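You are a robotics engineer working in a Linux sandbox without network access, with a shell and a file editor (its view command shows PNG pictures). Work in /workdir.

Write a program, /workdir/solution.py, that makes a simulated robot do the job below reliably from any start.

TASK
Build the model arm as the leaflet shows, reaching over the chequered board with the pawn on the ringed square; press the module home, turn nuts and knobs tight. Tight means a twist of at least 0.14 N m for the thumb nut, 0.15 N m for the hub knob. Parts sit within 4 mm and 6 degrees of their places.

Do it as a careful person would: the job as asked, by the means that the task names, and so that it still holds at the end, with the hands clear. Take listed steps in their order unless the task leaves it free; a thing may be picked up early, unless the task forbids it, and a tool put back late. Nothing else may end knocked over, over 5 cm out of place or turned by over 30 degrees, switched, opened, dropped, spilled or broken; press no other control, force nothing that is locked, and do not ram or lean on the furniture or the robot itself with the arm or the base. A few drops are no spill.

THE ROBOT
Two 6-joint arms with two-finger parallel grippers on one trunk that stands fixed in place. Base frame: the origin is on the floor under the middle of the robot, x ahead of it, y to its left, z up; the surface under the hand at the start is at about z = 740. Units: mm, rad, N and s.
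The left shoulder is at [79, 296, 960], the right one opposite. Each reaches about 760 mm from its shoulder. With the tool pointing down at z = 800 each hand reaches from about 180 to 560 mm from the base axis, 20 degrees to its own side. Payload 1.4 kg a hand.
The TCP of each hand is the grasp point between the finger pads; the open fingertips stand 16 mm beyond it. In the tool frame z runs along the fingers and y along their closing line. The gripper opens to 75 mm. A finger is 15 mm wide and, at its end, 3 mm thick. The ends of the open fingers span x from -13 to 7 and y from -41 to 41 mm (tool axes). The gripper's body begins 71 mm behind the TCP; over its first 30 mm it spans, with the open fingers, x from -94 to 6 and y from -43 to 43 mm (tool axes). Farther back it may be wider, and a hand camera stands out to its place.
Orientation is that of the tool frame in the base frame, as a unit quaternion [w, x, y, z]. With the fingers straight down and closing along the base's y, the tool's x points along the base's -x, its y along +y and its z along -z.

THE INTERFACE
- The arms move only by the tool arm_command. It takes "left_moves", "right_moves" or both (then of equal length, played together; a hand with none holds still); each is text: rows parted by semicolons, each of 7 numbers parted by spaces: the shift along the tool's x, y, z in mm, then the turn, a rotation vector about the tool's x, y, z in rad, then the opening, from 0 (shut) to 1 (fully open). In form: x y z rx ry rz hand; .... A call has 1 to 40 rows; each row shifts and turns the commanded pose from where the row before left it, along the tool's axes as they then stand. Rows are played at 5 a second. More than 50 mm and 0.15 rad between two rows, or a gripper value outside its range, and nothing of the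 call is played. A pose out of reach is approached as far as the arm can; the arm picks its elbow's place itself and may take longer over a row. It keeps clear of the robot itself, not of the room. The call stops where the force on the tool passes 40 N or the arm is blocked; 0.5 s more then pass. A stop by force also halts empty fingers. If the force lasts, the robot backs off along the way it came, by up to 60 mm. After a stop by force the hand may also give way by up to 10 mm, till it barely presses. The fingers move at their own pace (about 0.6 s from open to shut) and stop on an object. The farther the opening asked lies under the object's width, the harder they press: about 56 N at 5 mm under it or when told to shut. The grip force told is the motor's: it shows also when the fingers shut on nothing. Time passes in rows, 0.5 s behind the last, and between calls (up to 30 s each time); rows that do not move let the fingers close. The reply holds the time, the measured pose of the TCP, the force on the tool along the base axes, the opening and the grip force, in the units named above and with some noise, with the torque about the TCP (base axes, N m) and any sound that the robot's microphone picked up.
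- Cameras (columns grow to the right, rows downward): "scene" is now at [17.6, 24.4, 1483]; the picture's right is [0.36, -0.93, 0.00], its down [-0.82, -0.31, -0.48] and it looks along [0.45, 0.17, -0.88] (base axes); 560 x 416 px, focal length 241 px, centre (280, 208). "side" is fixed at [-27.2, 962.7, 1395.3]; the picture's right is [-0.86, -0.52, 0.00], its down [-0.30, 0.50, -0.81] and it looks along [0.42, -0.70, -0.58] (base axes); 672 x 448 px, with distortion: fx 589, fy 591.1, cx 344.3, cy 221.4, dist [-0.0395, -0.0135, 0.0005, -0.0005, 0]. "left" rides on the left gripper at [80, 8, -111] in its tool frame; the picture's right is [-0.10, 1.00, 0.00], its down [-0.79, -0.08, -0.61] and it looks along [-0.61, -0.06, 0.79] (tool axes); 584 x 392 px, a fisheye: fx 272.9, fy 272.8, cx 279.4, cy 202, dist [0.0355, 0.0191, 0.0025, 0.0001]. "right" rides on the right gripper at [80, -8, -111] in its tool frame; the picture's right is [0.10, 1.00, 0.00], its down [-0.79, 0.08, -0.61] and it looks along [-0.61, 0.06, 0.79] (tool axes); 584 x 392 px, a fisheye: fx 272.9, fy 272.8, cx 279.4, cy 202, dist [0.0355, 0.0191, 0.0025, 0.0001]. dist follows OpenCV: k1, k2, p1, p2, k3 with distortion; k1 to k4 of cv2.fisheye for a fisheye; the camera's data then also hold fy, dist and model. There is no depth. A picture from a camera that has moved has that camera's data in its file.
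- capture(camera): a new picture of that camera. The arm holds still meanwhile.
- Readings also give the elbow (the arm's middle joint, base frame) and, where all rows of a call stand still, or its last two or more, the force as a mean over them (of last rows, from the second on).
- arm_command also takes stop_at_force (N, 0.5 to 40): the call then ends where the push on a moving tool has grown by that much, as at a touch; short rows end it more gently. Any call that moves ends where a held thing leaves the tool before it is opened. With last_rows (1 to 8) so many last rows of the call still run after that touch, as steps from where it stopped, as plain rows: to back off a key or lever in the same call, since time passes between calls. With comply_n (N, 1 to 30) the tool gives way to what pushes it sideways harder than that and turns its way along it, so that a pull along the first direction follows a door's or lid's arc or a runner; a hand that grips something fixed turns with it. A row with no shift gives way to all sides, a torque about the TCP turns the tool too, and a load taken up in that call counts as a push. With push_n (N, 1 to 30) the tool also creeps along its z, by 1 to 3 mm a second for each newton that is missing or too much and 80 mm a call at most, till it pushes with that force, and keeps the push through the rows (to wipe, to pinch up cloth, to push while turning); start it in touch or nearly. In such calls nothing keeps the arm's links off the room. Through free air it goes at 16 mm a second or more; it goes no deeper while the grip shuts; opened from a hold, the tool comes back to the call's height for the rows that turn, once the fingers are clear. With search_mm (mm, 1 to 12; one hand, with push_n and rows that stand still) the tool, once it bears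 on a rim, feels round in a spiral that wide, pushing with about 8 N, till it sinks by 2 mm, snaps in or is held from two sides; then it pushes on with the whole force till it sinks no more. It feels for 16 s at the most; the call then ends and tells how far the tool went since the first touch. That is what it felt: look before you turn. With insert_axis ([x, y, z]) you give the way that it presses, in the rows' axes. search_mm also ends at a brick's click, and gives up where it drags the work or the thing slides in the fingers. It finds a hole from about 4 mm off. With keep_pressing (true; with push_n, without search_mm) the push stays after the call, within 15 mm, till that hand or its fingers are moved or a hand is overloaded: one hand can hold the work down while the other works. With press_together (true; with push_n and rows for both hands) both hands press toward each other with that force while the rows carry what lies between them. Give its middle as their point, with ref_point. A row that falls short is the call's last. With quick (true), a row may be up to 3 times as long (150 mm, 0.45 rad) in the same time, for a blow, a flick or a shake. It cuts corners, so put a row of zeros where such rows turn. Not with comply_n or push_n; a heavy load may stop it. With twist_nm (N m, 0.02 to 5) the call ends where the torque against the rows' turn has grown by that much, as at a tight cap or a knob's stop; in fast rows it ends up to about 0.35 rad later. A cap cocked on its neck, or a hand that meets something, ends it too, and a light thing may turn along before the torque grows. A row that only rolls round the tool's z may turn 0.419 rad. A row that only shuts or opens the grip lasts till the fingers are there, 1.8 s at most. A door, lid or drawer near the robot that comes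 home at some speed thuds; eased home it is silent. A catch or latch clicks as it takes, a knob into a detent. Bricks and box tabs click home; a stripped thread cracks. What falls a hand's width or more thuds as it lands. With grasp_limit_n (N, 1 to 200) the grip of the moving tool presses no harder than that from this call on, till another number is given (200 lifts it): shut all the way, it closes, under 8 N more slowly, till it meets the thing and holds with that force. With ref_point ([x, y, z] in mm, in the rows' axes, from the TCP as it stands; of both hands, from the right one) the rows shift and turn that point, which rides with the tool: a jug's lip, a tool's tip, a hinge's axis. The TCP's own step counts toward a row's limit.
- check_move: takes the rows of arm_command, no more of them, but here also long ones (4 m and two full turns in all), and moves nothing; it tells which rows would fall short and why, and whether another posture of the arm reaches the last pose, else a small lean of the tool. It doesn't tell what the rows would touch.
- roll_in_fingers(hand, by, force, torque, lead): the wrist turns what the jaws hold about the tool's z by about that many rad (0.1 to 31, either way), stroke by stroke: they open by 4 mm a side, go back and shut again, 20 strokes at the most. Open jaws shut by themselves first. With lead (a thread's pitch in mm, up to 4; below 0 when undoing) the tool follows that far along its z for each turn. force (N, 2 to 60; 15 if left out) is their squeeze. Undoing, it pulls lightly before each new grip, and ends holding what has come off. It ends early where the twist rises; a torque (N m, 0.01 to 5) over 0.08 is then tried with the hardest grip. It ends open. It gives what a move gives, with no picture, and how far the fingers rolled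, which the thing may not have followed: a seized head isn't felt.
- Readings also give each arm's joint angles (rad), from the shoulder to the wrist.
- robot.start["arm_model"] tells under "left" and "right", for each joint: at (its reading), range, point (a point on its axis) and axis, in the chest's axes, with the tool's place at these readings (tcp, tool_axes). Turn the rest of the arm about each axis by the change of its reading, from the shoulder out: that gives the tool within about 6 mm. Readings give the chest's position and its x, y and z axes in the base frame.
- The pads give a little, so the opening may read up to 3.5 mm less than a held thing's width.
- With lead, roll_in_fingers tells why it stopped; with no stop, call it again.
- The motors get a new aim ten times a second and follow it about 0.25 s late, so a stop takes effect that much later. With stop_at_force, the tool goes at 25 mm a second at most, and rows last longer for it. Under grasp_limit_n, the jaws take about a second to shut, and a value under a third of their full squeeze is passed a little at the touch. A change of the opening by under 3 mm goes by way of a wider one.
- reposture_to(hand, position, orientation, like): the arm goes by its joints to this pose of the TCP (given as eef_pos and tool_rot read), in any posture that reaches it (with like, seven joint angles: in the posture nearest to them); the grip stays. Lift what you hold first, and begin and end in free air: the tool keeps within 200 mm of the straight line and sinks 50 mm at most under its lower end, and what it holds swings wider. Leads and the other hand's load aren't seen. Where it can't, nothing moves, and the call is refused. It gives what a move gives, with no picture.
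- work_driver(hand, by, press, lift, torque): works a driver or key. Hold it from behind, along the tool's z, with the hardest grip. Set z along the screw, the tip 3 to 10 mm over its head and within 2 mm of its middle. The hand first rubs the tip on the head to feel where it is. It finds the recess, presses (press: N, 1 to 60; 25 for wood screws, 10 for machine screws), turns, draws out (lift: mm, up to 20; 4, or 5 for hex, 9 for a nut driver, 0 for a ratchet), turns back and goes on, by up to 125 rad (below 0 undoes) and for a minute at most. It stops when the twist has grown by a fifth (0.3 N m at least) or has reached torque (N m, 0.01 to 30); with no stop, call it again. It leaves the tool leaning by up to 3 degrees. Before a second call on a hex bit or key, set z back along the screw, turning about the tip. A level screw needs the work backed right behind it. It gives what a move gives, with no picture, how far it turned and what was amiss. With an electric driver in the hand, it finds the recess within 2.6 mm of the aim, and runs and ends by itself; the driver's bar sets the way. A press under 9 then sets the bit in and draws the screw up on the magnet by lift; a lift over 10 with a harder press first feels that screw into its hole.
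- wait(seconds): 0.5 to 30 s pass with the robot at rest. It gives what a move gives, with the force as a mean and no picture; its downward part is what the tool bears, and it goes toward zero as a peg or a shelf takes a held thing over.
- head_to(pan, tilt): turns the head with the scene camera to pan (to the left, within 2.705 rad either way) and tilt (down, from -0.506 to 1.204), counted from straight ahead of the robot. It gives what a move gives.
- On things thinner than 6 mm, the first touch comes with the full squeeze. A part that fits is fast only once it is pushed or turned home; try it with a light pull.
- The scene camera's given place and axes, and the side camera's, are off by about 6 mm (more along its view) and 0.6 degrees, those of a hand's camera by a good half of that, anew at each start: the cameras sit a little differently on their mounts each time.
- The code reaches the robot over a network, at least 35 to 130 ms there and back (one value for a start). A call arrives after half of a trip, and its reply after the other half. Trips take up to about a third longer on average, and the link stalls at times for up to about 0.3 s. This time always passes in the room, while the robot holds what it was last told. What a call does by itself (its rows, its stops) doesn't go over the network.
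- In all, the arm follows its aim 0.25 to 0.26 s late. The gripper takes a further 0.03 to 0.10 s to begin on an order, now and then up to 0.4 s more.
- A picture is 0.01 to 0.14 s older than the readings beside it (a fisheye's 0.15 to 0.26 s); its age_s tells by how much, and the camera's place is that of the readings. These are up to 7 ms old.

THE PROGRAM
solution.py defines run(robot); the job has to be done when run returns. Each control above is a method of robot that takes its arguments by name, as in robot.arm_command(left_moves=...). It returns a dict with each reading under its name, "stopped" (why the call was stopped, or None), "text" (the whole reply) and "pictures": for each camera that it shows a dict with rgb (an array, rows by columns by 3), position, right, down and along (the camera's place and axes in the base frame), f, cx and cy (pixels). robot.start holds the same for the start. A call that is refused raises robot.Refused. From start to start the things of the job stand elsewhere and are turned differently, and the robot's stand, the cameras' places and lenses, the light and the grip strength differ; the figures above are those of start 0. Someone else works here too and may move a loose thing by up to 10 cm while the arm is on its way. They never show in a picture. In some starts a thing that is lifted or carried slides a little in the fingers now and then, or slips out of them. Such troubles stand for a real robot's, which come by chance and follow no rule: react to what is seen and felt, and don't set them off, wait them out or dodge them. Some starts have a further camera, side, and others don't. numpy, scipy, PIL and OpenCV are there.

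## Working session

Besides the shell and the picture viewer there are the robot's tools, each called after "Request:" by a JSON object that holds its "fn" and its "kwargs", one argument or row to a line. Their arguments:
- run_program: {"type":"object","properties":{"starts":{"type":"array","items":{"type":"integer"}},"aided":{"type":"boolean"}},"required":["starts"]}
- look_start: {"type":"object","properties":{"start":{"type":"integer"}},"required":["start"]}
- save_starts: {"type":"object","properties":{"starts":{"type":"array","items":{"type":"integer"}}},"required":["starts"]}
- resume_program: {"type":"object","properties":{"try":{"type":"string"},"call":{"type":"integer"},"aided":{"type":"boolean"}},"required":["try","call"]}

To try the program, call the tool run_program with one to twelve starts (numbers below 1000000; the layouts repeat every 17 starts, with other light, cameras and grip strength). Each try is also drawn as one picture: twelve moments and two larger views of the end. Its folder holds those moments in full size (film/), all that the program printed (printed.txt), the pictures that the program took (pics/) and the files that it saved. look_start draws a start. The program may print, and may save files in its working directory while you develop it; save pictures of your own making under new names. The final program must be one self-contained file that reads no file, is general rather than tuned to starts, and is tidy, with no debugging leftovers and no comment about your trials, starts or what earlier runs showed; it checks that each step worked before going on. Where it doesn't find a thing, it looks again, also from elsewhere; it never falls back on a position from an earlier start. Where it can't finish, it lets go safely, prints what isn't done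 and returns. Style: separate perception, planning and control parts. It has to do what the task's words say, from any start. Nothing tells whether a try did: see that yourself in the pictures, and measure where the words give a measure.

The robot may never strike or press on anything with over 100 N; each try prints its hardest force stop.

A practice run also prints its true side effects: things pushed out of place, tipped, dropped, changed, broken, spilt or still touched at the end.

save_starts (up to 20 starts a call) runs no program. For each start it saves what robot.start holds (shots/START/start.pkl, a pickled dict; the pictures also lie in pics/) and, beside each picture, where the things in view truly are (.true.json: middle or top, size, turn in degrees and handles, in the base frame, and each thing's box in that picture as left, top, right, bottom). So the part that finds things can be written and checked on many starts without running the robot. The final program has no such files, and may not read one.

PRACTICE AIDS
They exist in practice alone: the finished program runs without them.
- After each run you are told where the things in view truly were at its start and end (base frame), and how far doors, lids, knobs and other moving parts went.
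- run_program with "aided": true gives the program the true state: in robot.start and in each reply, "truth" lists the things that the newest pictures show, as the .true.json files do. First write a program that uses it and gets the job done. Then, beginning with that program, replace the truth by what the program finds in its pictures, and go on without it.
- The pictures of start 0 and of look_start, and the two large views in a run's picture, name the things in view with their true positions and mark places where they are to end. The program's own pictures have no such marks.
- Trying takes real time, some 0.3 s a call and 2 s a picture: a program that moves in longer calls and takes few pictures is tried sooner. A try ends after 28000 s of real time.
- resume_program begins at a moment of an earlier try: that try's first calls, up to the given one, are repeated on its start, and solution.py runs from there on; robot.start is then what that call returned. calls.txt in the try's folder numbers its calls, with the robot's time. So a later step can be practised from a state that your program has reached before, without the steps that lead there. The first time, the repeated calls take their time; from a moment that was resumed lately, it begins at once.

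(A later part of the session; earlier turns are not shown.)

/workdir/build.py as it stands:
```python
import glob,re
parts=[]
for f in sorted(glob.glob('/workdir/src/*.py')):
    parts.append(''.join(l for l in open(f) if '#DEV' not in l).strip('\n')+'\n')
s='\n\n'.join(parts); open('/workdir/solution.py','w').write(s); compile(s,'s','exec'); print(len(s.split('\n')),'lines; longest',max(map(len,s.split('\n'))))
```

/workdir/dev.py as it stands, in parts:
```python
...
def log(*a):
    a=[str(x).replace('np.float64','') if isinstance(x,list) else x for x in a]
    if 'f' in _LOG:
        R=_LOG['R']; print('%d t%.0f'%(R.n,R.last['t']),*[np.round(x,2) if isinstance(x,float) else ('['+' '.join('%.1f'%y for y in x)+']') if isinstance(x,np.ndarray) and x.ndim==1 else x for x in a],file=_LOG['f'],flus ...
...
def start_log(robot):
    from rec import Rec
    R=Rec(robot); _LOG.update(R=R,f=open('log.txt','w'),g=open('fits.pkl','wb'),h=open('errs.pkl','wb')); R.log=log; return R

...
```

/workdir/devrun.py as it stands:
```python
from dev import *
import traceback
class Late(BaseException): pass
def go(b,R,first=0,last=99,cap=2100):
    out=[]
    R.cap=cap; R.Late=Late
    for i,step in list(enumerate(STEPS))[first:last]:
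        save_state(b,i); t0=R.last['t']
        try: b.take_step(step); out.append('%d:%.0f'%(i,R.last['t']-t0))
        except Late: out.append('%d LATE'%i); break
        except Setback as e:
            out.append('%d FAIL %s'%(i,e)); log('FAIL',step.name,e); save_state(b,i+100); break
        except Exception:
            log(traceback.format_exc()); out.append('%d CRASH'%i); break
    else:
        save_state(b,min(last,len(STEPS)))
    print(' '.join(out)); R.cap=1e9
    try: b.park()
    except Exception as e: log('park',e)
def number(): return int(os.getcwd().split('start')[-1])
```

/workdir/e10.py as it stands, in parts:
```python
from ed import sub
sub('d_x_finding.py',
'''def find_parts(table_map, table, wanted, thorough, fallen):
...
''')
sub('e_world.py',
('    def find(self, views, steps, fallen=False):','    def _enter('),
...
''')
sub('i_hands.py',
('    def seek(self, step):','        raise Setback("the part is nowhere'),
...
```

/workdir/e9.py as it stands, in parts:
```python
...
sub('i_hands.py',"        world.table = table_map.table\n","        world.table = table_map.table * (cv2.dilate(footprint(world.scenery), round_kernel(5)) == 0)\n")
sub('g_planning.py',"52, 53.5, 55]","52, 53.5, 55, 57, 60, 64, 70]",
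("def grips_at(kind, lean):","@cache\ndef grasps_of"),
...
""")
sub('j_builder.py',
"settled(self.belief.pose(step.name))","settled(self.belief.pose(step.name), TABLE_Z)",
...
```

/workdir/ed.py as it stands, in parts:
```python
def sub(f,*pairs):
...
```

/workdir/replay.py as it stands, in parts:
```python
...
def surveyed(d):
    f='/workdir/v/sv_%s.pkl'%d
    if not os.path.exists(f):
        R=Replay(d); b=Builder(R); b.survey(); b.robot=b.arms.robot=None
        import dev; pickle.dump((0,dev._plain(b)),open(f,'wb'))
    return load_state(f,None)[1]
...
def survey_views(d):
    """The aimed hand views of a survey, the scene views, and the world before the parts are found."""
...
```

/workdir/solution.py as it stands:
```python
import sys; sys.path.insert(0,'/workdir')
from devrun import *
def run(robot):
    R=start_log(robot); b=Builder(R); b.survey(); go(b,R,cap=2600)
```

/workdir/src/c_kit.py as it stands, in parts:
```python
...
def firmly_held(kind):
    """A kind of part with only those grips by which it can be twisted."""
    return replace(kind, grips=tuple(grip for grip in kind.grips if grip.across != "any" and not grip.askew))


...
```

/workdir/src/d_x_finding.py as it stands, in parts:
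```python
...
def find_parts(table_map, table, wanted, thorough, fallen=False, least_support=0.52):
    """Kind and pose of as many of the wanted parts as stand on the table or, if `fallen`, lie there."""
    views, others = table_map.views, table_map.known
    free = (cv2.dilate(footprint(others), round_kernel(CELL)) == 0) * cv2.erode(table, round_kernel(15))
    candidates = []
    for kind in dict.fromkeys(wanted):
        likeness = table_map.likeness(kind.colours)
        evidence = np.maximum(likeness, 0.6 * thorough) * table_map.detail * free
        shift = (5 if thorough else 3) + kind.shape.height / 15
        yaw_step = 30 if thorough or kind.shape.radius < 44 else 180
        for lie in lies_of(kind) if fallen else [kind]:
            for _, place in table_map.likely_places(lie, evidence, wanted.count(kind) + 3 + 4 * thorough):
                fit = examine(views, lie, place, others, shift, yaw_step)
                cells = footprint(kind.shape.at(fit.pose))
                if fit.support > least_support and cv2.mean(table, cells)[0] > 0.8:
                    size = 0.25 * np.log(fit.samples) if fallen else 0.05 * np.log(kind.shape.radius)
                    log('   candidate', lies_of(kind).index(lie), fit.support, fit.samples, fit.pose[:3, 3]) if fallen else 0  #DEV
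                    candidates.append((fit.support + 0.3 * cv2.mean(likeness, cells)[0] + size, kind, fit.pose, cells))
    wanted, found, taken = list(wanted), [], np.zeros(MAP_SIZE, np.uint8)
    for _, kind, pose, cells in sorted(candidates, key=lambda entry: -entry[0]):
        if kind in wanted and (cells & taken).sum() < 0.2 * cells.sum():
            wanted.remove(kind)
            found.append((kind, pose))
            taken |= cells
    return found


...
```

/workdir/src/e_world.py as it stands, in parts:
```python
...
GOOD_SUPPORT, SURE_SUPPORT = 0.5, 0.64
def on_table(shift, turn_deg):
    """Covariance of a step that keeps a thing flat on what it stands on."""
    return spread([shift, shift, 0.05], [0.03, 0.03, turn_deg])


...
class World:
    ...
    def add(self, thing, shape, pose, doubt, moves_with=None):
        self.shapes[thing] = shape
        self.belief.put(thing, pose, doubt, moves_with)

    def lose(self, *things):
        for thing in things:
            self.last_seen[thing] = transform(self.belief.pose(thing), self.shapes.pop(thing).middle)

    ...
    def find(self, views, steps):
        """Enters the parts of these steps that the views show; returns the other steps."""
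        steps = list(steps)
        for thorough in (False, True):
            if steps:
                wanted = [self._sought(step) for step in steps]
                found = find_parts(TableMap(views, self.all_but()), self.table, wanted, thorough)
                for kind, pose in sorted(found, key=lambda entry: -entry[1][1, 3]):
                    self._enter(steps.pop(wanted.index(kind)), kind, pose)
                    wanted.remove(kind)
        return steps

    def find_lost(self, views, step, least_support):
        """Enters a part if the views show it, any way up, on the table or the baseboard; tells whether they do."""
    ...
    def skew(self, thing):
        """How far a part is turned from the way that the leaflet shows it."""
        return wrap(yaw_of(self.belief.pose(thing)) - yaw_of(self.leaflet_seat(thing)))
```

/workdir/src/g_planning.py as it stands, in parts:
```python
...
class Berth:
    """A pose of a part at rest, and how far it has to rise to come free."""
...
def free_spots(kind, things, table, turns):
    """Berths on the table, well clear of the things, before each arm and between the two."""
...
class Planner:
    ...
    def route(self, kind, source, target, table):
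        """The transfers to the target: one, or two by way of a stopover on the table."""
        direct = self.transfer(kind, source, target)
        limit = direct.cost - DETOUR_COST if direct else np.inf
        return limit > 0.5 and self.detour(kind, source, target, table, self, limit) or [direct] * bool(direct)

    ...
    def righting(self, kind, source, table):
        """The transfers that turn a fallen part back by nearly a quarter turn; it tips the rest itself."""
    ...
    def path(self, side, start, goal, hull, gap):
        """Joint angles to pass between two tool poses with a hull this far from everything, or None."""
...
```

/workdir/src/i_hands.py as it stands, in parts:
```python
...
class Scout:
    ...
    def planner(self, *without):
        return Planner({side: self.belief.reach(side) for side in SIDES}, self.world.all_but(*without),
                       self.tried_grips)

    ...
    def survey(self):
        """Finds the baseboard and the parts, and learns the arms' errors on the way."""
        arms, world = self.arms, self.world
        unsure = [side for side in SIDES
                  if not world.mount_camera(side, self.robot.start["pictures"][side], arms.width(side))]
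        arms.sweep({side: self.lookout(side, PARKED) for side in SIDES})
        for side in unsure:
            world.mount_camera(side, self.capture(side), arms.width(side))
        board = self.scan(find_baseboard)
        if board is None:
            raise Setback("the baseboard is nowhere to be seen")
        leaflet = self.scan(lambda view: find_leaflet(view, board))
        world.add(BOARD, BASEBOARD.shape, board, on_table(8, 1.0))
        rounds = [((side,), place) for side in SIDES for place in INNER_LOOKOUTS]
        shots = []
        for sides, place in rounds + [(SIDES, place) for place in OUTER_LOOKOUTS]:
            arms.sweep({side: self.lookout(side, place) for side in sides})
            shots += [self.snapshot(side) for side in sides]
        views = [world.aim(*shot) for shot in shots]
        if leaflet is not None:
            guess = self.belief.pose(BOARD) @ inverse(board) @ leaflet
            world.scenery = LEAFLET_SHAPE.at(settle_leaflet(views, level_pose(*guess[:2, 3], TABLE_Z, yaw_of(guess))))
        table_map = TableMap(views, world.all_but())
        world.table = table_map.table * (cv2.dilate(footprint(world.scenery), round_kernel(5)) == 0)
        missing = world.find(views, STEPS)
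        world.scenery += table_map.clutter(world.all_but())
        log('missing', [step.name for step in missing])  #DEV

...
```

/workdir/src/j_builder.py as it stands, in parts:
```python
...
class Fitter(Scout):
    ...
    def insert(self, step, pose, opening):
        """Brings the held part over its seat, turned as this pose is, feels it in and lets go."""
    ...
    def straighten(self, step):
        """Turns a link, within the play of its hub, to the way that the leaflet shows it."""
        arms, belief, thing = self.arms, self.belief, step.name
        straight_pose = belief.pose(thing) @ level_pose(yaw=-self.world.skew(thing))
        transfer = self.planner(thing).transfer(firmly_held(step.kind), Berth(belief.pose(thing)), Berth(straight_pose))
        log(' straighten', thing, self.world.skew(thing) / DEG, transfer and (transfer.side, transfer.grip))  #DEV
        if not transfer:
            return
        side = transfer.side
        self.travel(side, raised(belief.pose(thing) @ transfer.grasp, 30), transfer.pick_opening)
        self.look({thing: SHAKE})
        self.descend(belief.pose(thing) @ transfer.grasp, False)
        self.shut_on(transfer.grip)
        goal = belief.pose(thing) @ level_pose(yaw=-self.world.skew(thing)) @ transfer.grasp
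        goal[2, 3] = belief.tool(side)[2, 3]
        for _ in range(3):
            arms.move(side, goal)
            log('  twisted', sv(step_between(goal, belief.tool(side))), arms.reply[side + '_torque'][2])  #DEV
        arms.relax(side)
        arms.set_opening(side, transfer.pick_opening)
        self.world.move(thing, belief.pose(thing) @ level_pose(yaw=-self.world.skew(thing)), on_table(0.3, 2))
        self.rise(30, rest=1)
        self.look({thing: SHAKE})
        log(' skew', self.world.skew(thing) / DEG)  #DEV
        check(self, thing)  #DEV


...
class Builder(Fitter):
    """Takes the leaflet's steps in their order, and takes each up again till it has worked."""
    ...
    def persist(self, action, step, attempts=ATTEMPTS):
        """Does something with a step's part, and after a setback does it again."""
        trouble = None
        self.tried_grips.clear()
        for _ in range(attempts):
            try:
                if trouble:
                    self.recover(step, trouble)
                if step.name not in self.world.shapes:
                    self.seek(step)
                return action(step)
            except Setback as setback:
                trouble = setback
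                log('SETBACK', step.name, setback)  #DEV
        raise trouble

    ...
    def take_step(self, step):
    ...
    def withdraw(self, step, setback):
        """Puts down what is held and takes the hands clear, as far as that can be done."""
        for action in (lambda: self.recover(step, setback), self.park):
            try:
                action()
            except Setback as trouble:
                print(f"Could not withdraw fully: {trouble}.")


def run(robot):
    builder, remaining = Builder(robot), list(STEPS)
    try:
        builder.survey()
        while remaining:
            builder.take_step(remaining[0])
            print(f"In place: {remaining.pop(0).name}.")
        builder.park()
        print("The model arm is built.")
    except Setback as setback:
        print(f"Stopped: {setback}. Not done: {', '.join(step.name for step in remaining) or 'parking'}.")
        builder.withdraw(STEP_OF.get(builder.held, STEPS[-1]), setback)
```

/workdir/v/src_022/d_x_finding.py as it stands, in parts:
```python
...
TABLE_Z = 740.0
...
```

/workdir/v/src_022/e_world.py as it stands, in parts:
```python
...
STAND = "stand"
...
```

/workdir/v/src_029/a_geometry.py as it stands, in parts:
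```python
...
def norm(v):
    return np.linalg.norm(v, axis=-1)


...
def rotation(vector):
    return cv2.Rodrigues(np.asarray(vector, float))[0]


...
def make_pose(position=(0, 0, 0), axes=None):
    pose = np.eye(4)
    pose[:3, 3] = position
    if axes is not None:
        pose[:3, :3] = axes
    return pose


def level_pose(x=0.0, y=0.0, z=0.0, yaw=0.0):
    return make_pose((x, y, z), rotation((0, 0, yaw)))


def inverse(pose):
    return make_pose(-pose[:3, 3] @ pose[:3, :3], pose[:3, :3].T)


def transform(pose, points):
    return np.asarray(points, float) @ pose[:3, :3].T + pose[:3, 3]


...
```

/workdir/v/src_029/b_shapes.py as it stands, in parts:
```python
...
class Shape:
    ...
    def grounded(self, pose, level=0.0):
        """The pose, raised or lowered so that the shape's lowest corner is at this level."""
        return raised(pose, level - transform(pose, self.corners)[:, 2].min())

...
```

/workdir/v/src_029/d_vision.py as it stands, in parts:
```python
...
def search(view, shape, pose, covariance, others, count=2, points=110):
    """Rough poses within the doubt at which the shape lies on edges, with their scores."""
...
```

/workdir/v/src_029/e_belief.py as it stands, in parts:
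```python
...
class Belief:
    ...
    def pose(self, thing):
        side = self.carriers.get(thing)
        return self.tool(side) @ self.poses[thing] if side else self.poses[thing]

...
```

```bash
cd /workdir; cat src/a_geometry.py src/c_hand.py src/h_arms.py
```

```text
"""Builds the model arm kit on its chequered baseboard with a two-armed robot.

Lengths are in mm and angles in rad. A pose is a 4 x 4 matrix. The frame of a
part has its origin under the part's middle or hub, with z up.

The file has five parts: geometry, the kit, perception, planning and control.
"""
import contextlib
import itertools
from dataclasses import dataclass, field, replace
from functools import cache, cached_property

import cv2
import numpy as np
from scipy.spatial import ConvexHull

cv2.setNumThreads(1)

# =============================================================================
# Geometry
# =============================================================================

DEG = np.pi / 180
UP = np.array([0.0, 0.0, 1.0])


def norm(v):
    return np.linalg.norm(v, axis=-1)


def unit(v):
    v = np.asarray(v, float)
    return v / (norm(v)[..., None] + 1e-12)


def wrap(angle, period=2 * np.pi):
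    return (angle + period / 2) % period - period / 2


def rotation(vector):
    return cv2.Rodrigues(np.asarray(vector, float))[0]


def rotation_vector(matrix):
    skew = np.array([matrix[2, 1] - matrix[1, 2], matrix[0, 2] - matrix[2, 0],
                     matrix[1, 0] - matrix[0, 1]]) / 2
    cosine = (np.trace(matrix[:3, :3]) - 1) / 2
    if cosine < -0.99:
        return cv2.Rodrigues(np.ascontiguousarray(matrix[:3, :3]))[0].ravel()
    return unit(skew) * np.arctan2(norm(skew), cosine)


def orthonormal(matrix):
    u, _, vt = np.linalg.svd(matrix)
    return u @ vt


def make_pose(position=(0, 0, 0), axes=None):
    pose = np.eye(4)
    pose[:3, 3] = position
    if axes is not None:
        pose[:3, :3] = axes
    return pose


def level_pose(x=0.0, y=0.0, z=0.0, yaw=0.0):
    return make_pose((x, y, z), rotation((0, 0, yaw)))


def inverse(pose):
    return make_pose(-pose[:3, 3] @ pose[:3, :3], pose[:3, :3].T)


def transform(pose, points):
    return np.asarray(points, float) @ pose[:3, :3].T + pose[:3, 3]


def yaw_of(pose):
    return np.arctan2(pose[1, 0] - pose[0, 1], pose[0, 0] + pose[1, 1])


def tilt_of(pose):
    return np.arccos(np.clip(pose[2, 2], -1, 1))


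def levelled(pose):
    return level_pose(*pose[:3, 3], yaw_of(pose))


def shifted(pose, shift):
    return make_pose(pose[:3, 3] + shift, pose[:3, :3])


def raised(pose, height):
    return shifted(pose, UP * height)


def turned(pose, vector, pivot):
    """The pose after a turn by a rotation vector about a point."""
    turn = rotation(vector)
    return make_pose(pivot - turn @ pivot, turn) @ pose


def stepped(pose, step):
    """The pose after a shift and a turn about its own origin, both in outer axes."""
    return make_pose(pose[:3, 3] + step[:3], rotation(step[3:]) @ pose[:3, :3])


def step_between(start, end):
    return np.r_[end[:3, 3] - start[:3, 3], rotation_vector(end[:3, :3] @ start[:3, :3].T)]


def step_carrier(lever):
    """Matrix that refers a small step to a point which lies `lever` farther on."""
    x, y, z = lever
    carrier = np.eye(6)
    carrier[:3, 3:] = (0, z, -y), (-z, 0, x), (y, -x, 0)
    return carrier


def spread(shift, turn_deg, axes=None):
    """Covariance of a step, from standard deviations along and about some axes."""
    sigma = np.r_[np.ones(3) * shift, np.ones(3) * turn_deg * DEG]
    basis = np.kron(np.eye(2), np.eye(3) if axes is None else axes[:3, :3])
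    return basis @ np.diag(sigma ** 2) @ basis.T
# The robot's hand, in its tool frame. A finger's cross-sections are given as z,
# x of the back edge, and y of the inner and outer face beyond half the opening.
FINGER_FRONT = 6.6
FINGER_SECTIONS = ((15.8, -7, 0.3, 3.2), (-8, -29, 0.8, 6.9), (-36, -55, 2, 18.5),
                   (-58, -92, 2.5, 22), (-72, -92, 2.5, 22))
FINGERTIP = 16.0
FULL_OPENING = 75.0


def hand_shape(opening):
    solids = [[(x, side * (opening / 2 + y), z) for z, back, *faces in pair
               for x in (FINGER_FRONT, back) for y in faces]
              for side in (-1, 1) for pair in itertools.pairwise(FINGER_SECTIONS)]
    return Shape(solids) + block(-43, 0, 102, 90, -101, -58)


@cache
def hand_hull(opening, room=5):
    """The hand with its camera and wrist, and some room round its body."""
    camera = Shape([[(x, y, z) for y in (-26, 26)
                     for x, z in ((90, -98), (110, -124), (84, -144), (64, -118))]])
    body = block(-43, 0, 102 + 2 * room, 90 + 2 * room, -105, -58 + 0.6 * room)
    return joined([hand_shape(opening), body, camera,
                   block(30, 0, 100, 36, -140, -114), block(-48, 0, 84, 80, -215, -105)])


def finger_outline(opening):
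    """The edges of the fingers that their own camera sees against the table."""
    segments = (((-4.1, -0.8, 13), (-42.5, 2.2, -22), 1), ((6.6, 3.14, 13), (6.6, 6.17, -4), 2),
                ((6.6, 7.65, -12), (6.6, 19.3, -40), 1), ((6.6, 0.94, 15.3), (6.6, 2.14, 15.3), 6))
    apart = np.array([0, opening / 2, 0])
    return joined(line((start + apart) * (1, side, 1), (end + apart) * (1, side, 1), weight)
                  for side in (-1, 1) for start, end, weight in segments)
# =============================================================================
# Control: moving the arms
# =============================================================================

ROW_SHIFT, ROW_TURN, CALL_ROWS = 46.0, 0.145, 40
ERROR_PACE = 0.018  # rad a row by which the error of a joint's reading can change
JOINT_STIFFNESS = np.array([80, 80, 80, 10, 10, 10.0])  # N m per rad
LARGEST_TRIM = np.r_[12, 12, 14, np.full(3, 3 * DEG)]


class Setback(Exception):
    """Something has not gone as planned; the step can be taken up again."""


class OutOfReach(Setback):
    """An arm has stopped short of a pose."""


def eased(count):
    """Shares of a way for rows that start and end gently."""
    weights = np.r_[0.5, np.ones(max(count - 1, 0)), 0.5, 0.2]
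    return np.cumsum(weights) / weights.sum()


def rows_between(start, end, shift=ROW_SHIFT, turn=ROW_TURN):
    step = step_between(start, end)
    return int(max(norm(step[:3]) / shift, norm(step[3:]) / turn)) + 1


def straight(start, end, shares):
    return [stepped(start, step_between(start, end) * share) for share in shares]


class Arms:
    """Sends rows to the robot and keeps the belief abreast of its readings.

    An arm's trim is the step by which its command has lately led its reading in free air.
    """

    def __init__(self, robot):
        start = robot.start
        chest = make_pose(start["chest position"], orthonormal(np.transpose(start["chest axes"])))
        self.robot, self.reply = robot, start
        self.kinematics = {side: Kinematics(start["arm_model"][side], chest) for side in SIDES}
        self.belief = Belief(self.kinematics)
        self.commands = {side: self.reading(side) for side in SIDES}
        self.trims = {side: np.zeros(6) for side in SIDES}
        self.openings = {side: min(self.width(side), FULL_OPENING) for side in SIDES}
        self.heard_snap = False
        self._take(start)

    def joints(self, side):
        return np.array(self.reply[f"{side}_joint angles"])[MOVING_JOINTS]

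    def reading(self, side):
        return make_pose(self.reply[f"{side}_eef_pos"],
                         self.kinematics[side].forward(self.joints(side))[:3, :3])

    def width(self, side):
        return self.reply[f"{side}_gripper_width"]

    def lift_force(self, side):
        """The upward force on the tool, as the shoulder bears it: the elbow's friction drops out."""
        arm, force = self.kinematics[side], self.reply[f"{side}_force"]
        points = arm.chain(self.joints(side))[0]
        lever = points[4] - points[1]
        return force[2] - arm.outward(points[4]) @ force * lever[2] / norm(lever[:2])

    def _take(self, reply):
        self.reply = reply
        self.heard_snap |= any(sound in reply["text"].partition("heard:")[2] for sound in ("snap", "click"))
        for side in SIDES:
            force = self.lift_force(side)
            self.belief.arm_moved(side, self.reading(side), self.joints(side),
                                  UP * (force - np.clip(force, -2, 1.5)))

    def play(self, paths, **options):
        """Commands each given hand through its poses, which are meant as readings."""
        sides, last, poses = list(paths), [self.commands[side] for side in paths], []
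        turn = ROW_TURN * (3 if options.get("quick") else 1)
        for goals in zip(*(map(self.kinematics[side].unstretched, path) for side, path in paths.items())):
            count = max(max(rows_between(a, b, ROW_SHIFT, turn), self._rows_to_keep_true(side, a, b))
                        for side, a, b in zip(sides, last, goals))
            poses += zip(*(straight(a, b, np.arange(1, count + 1) / count) for a, b in zip(last, goals)))
            last = goals
        for first in range(0, len(poses), CALL_ROWS):
            self._call(dict(zip(sides, zip(*poses[first:first + CALL_ROWS]))), options)

    def _rows_to_keep_true(self, side, start, end):
        """How many rows a move needs so that the true joints keep up with their readings."""
        joints = self.kinematics[side].joints([start, end])
        if np.isnan(joints).any():
            return 1
        return int(np.ptp([self.belief.joint_errors(side, row) for row in joints], axis=0).max() / ERROR_PACE) + 1

    def _call(self, paths, options):
        moves = {}
        for side, poses in paths.items():
            steps = [inverse(a) @ b for a, b in zip((self.commands[side], *poses), poses)]
            rows = [np.r_[step[:3, 3], rotation_vector(step), self.openings[side] / FULL_OPENING]
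                    for step in steps]
            moves[f"{side}_moves"] = "; ".join(" ".join(f"{value:.5f}" for value in row) for row in rows)
        try:
            reply = self.robot.arm_command(**moves, **options)
        except self.robot.Refused as refusal:
            raise Setback(refusal) from refusal
        self.commands.update({side: make_pose(poses[-1][:3, 3], orthonormal(poses[-1][:3, :3]))
                              for side, poses in paths.items()})
        self._take(reply)
        if reply["stopped"] or "approached as far as" in reply["text"]:
            self.commands.update({side: self.reading(side) for side in paths})
            self.trims.update({side: np.zeros(6) for side in paths})
            raise Setback(reply["stopped"]) if reply["stopped"] else OutOfReach("a pose was out of reach")

    def sweep(self, goals):
        """Takes hands to readings by turning their joints evenly."""
        ways = {side: (self.kinematics[side], self.joints(side), self.kinematics[side].joints(goal))
                for side, goal in goals.items()}
        shares = eased(max(self._rows_for(*way) for way in ways.values()))
        self.play({side: [arm.forward(first + (last - first) * share) for share in (*shares, 1, 1)]
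                   for side, (arm, first, last) in ways.items()})

    @staticmethod
    def _rows_for(arm, first, last):
        poses = [arm.forward(joints) for joints in np.linspace(first, last, 5)]
        return max(rows_between(a, b, ROW_SHIFT / 4.6, ROW_TURN / 4.1) for a, b in itertools.pairwise(poses))

    def follow(self, side, corners, goal):
        """Passes through rows of joint angles, and ends with the tool truly at the goal."""
        arm, poses = self.kinematics[side], []
        for first, last in itertools.pairwise(corners):
            poses += [arm.forward(first + (last - first) * share)
                      for share in eased(self._rows_for(arm, first, last))]
        end = stepped(self.belief.reading_for(side, goal), self.trims[side] / 2)
        rest = step_between(poses[-1], end)
        self.play({side: [stepped(pose, rest * (i + 1) / len(poses)) for i, pose in enumerate(poses)]
                   + [end]})
        self.retrim(side, 0.8)

    def retrim(self, side, gain):
        """Updates the trim; what lasts of it is an error in the tally of the commands."""
        lead = step_between(self.reading(side), self.commands[side])
        self.trims[side] += gain * (lead.clip(-LARGEST_TRIM, LARGEST_TRIM) - self.trims[side])
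        lasting = 0.12 * self.trims[side]
        self.commands[side] = stepped(self.commands[side], -lasting)
        self.trims[side] -= lasting

    def command_for(self, side, tool):
        """The command that takes the tool to a true pose."""
        return stepped(self.belief.reading_for(side, tool), self.trims[side])

    def glide(self, side, command, pace, rest=0):
        """Goes straight to a command at `pace` mm a row, then rests for some rows."""
        count = rows_between(self.commands[side], command, pace, 0.1)
        shares = eased(count) if count > 2 else (0.5, 1)
        self.play({side: straight(self.commands[side], command, shares) + [command] * rest})

    def move(self, side, tool, pace=15.0, rest=0, free=True):
        """Takes the tool straight to a true pose; `free` tells that nothing will be in its way."""
        self.glide(side, self.command_for(side, tool), pace, rest)
        if free:
            self.retrim(side, 0.7)

    def set_opening(self, side, opening, **options):
        self.openings[side] = opening
        self.play({side: [self.commands[side]]}, **options)

    def relax(self, side):
        """Brings the command back to where the tool is, so that it barely presses."""
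        self.glide(side, stepped(self.reading(side), self.trims[side] / 2), 12)

    def sag(self, side, point):
        """The step of the command that makes a tool at rest press down by 1 N more at a point."""
        jacobian = self.kinematics[side].jacobian_and_load(self.joints(side))[0]
        wrench = np.r_[-UP, np.cross(point - self.belief.tool(side)[:3, 3], -UP)] / 1000
        return jacobian @ (jacobian.T @ wrench / JOINT_STIFFNESS)
```

```bash
cd /workdir; cp solution.py v/template_solution.py; python build.py; python - <<'EOF'
import re,ast
s=open('/workdir/solution.py').read()
t=ast.parse(s)
names=set()
for n in ast.walk(t):
    if isinstance(n,(ast.FunctionDef,ast.ClassDef)): names.add(n.name)
for n in t.body:
    if isinstance(n,ast.Assign):
        for x in ast.walk(n.targets[0]):
            if isinstance(x,ast.Name): names.add(x.id)
    if isinstance(n,(ast.Import,ast.ImportFrom)):
        for a in n.names: names.add(a.asname or a.name)
print([n for n in names if len(re.findall(r'\b'+re.escape(n)+r'\b',s))<2])
for i,l in enumerate(s.split('\n')):
    if len(l)>118: print(i,len(l),l.strip()[:150])
# unused locals
for f in ast.walk(t):
    if isinstance(f,ast.FunctionDef):
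        st={x.id for x in ast.walk(f) if isinstance(x,ast.Name) and isinstance(x.ctx,ast.Store)}|{a.arg for a in f.args.args}
        ld={x.id for x in ast.walk(f) if isinstance(x,ast.Name) and isinstance(x.ctx,ast.Load)}
        u=st-ld-{'_','self'}
        if u: print('unused',f.name,u)
print([l for l in s.split('\n') if re.search(r'\b(log|check|note_fit|sv|OPT)\(',l)])
EOF
cp v/template_solution.py solution.py; python -m pyflakes --version
```

```text
2888 lines; longest 127
['__add__']
1038 119 candidates.append((fit.support + 0.3 * cv2.mean(likeness, cells)[0] + size, kind, fit.pose, cells))
1830 123 tilted = [(tilt / 10, Berth(kind.shape.grounded(spot.pose @ make_pose(axes=rotation(axis * tilt * DEG)), TABLE_Z)))
1842 124 spots = sorted(free_spots(kind, self.things, table, 1), key=lambda spot: np.trace(inverse(source.pose) @ spot.pose))
2675 120 transfer = self.planner(thing).transfer(firmly_held(step.kind), Berth(belief.pose(thing)), Berth(straight_pose))
2749 127 route = planner.righting(kind, source, world.table) if fallen else planner.route(kind, source, target, world.table)
unused survey {'missing'}
['                    size = 0.25 * np.log(fit.samples) if fallen else 0.05 * np.log(kind.shape.radius)']
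python3.13: No module named pyflakes
```

```bash
cd /workdir; cat > e11.py <<'EOF'
from ed import sub
sub('d_x_finding.py',
'''                    candidates.append((fit.support + 0.3 * cv2.mean(likeness, cells)[0] + size, kind, fit.pose, cells))
''','''                    merit = fit.support + 0.3 * cv2.mean(likeness, cells)[0] + size
                    candidates.append((merit, kind, fit.pose, cells))
''')
sub('g_planning.py',
'''        tilted = [(tilt / 10, Berth(kind.shape.grounded(spot.pose @ make_pose(axes=rotation(axis * tilt * DEG)), TABLE_Z)))
                  for spot in free_spots(kind.righted, self.things, table, 1) for tilt in (8, 16)]
''','''        tilts = [(tilt / 10, make_pose(axes=rotation(axis * tilt * DEG))) for tilt in (8, 16)]
        tilted = [(cost, Berth(kind.shape.grounded(spot.pose @ tilt, TABLE_Z)))
                  for spot in free_spots(kind.righted, self.things, table, 1) for cost, tilt in tilts]
''',
'''        spots = sorted(free_spots(kind, self.things, table, 1), key=lambda spot: np.trace(inverse(source.pose) @ spot.pose))
''','''        spots = sorted(free_spots(kind, self.things, table, 1),
                       key=lambda spot: np.trace(inverse(source.pose) @ spot.pose))
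''')
sub('i_hands.py',
'''        missing = world.find(views, STEPS)
''','''        world.find(views, STEPS)
''',
'''[step.name for step in missing]''','''[step.name for step in STEPS if step.name not in world.shapes]''')
sub('e_world.py',
'''        """Enters the parts of these steps that the views show; returns the other steps."""''',
'''        """Enters the parts of these steps that the views show."""''',
'''                    wanted.remove(kind)
        return steps
''','''                    wanted.remove(kind)
''')
sub('j_builder.py',
'''        straight_pose = belief.pose(thing) @ level_pose(yaw=-self.world.skew(thing))
        transfer = self.planner(thing).transfer(firmly_held(step.kind), Berth(belief.pose(thing)), Berth(straight_pose))
''','''        target = Berth(belief.pose(thing) @ level_pose(yaw=-self.world.skew(thing)))
        transfer = self.planner(thing).transfer(firmly_held(step.kind), Berth(belief.pose(thing)), target)
''',
'''            route = planner.righting(kind, source, world.table) if fallen else planner.route(kind, source, target, world.table)
''','''            route = (planner.righting(kind, source, world.table) if fallen
                     else planner.route(kind, source, target, world.table))
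''',
'''                log('SETBACK', step.name, setback)  #DEV
''','''                print(f"Setback with the {step.name}: {setback}.")
                log('SETBACK', step.name, setback)  #DEV
''',
'''            except Setback as trouble:
                print(f"Could not withdraw fully: {trouble}.")''','''            except Exception as trouble:
                print(f"Could not withdraw fully: {trouble!r}.")''',
'''    except Setback as setback:
        print(f"Stopped: {setback}. Not done: {', '.join(step.name for step in remaining) or 'parking'}.")
        builder.withdraw(STEP_OF.get(builder.held, STEPS[-1]), setback)''',
'''    except Exception as trouble:
        print(f"Stopped by {trouble!r}. Not done: {', '.join(step.name for step in remaining) or 'parking'}.")
        builder.withdraw(STEP_OF.get(builder.held, STEPS[-1]), trouble)''',
'''            builder.take_step(remaining[0])
            print(f"In place: {remaining.pop(0).name}.")
''','''            builder.take_step(remaining[0])
            remaining.pop(0)
''')
EOF
python e11.py; python fake.py 5 2>&1 | tail -4 | cut -c1-200; cat > solution.py <<'EOF'
import sys; sys.path.insert(0,'/workdir')
from devrun import *
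def run(robot):
    R=start_log(robot); b=Builder(R); b.survey(); go(b,R,cap=3100)
EOF
cp solution.py v/template_solution.py; rm -rf v/src_030; cp -r src v/src_030
cat > t93.py <<'EOF'
from replay import *
import dev
for d in sys.argv[1:]:
    views,sv_,B0,B,sc=survey_views(d); b=surveyed(d); out=[]
    for st in STEPS:
        C=[]; dev.log=lambda *a:C.append(a[2:4]); P=b.belief.pose(st.name); b.world.lose(st.name,*[STAND]*(st.kind is MODEL_GRIPPER)); t0=time.time()
        ok=b.world.find_lost(views,st,SURE_SUPPORT)
        e=norm(transform(b.belief.pose(st.name),st.kind.shape.middle)-transform(P,st.kind.shape.middle))
        if not ok or e>4: out.append('%s %s %.0f'%(st.name,ok,e))
        b.world.add(st.name,st.kind.shape,P,on_table(1,1))
    print(d,out,time.time()-t0)
EOF
rm -f v/vw_029_start133.pkl; python t93.py 029_start133
```

```text
== fetch push rod left 4.393766040305307
Setback with the pawn: the part does not sit right.
SETBACK pawn the part does not sit right
5 t 931.3999999999982 78 541 cpu 85.1853859424591
029_start133 [] 3.995375633239746
```

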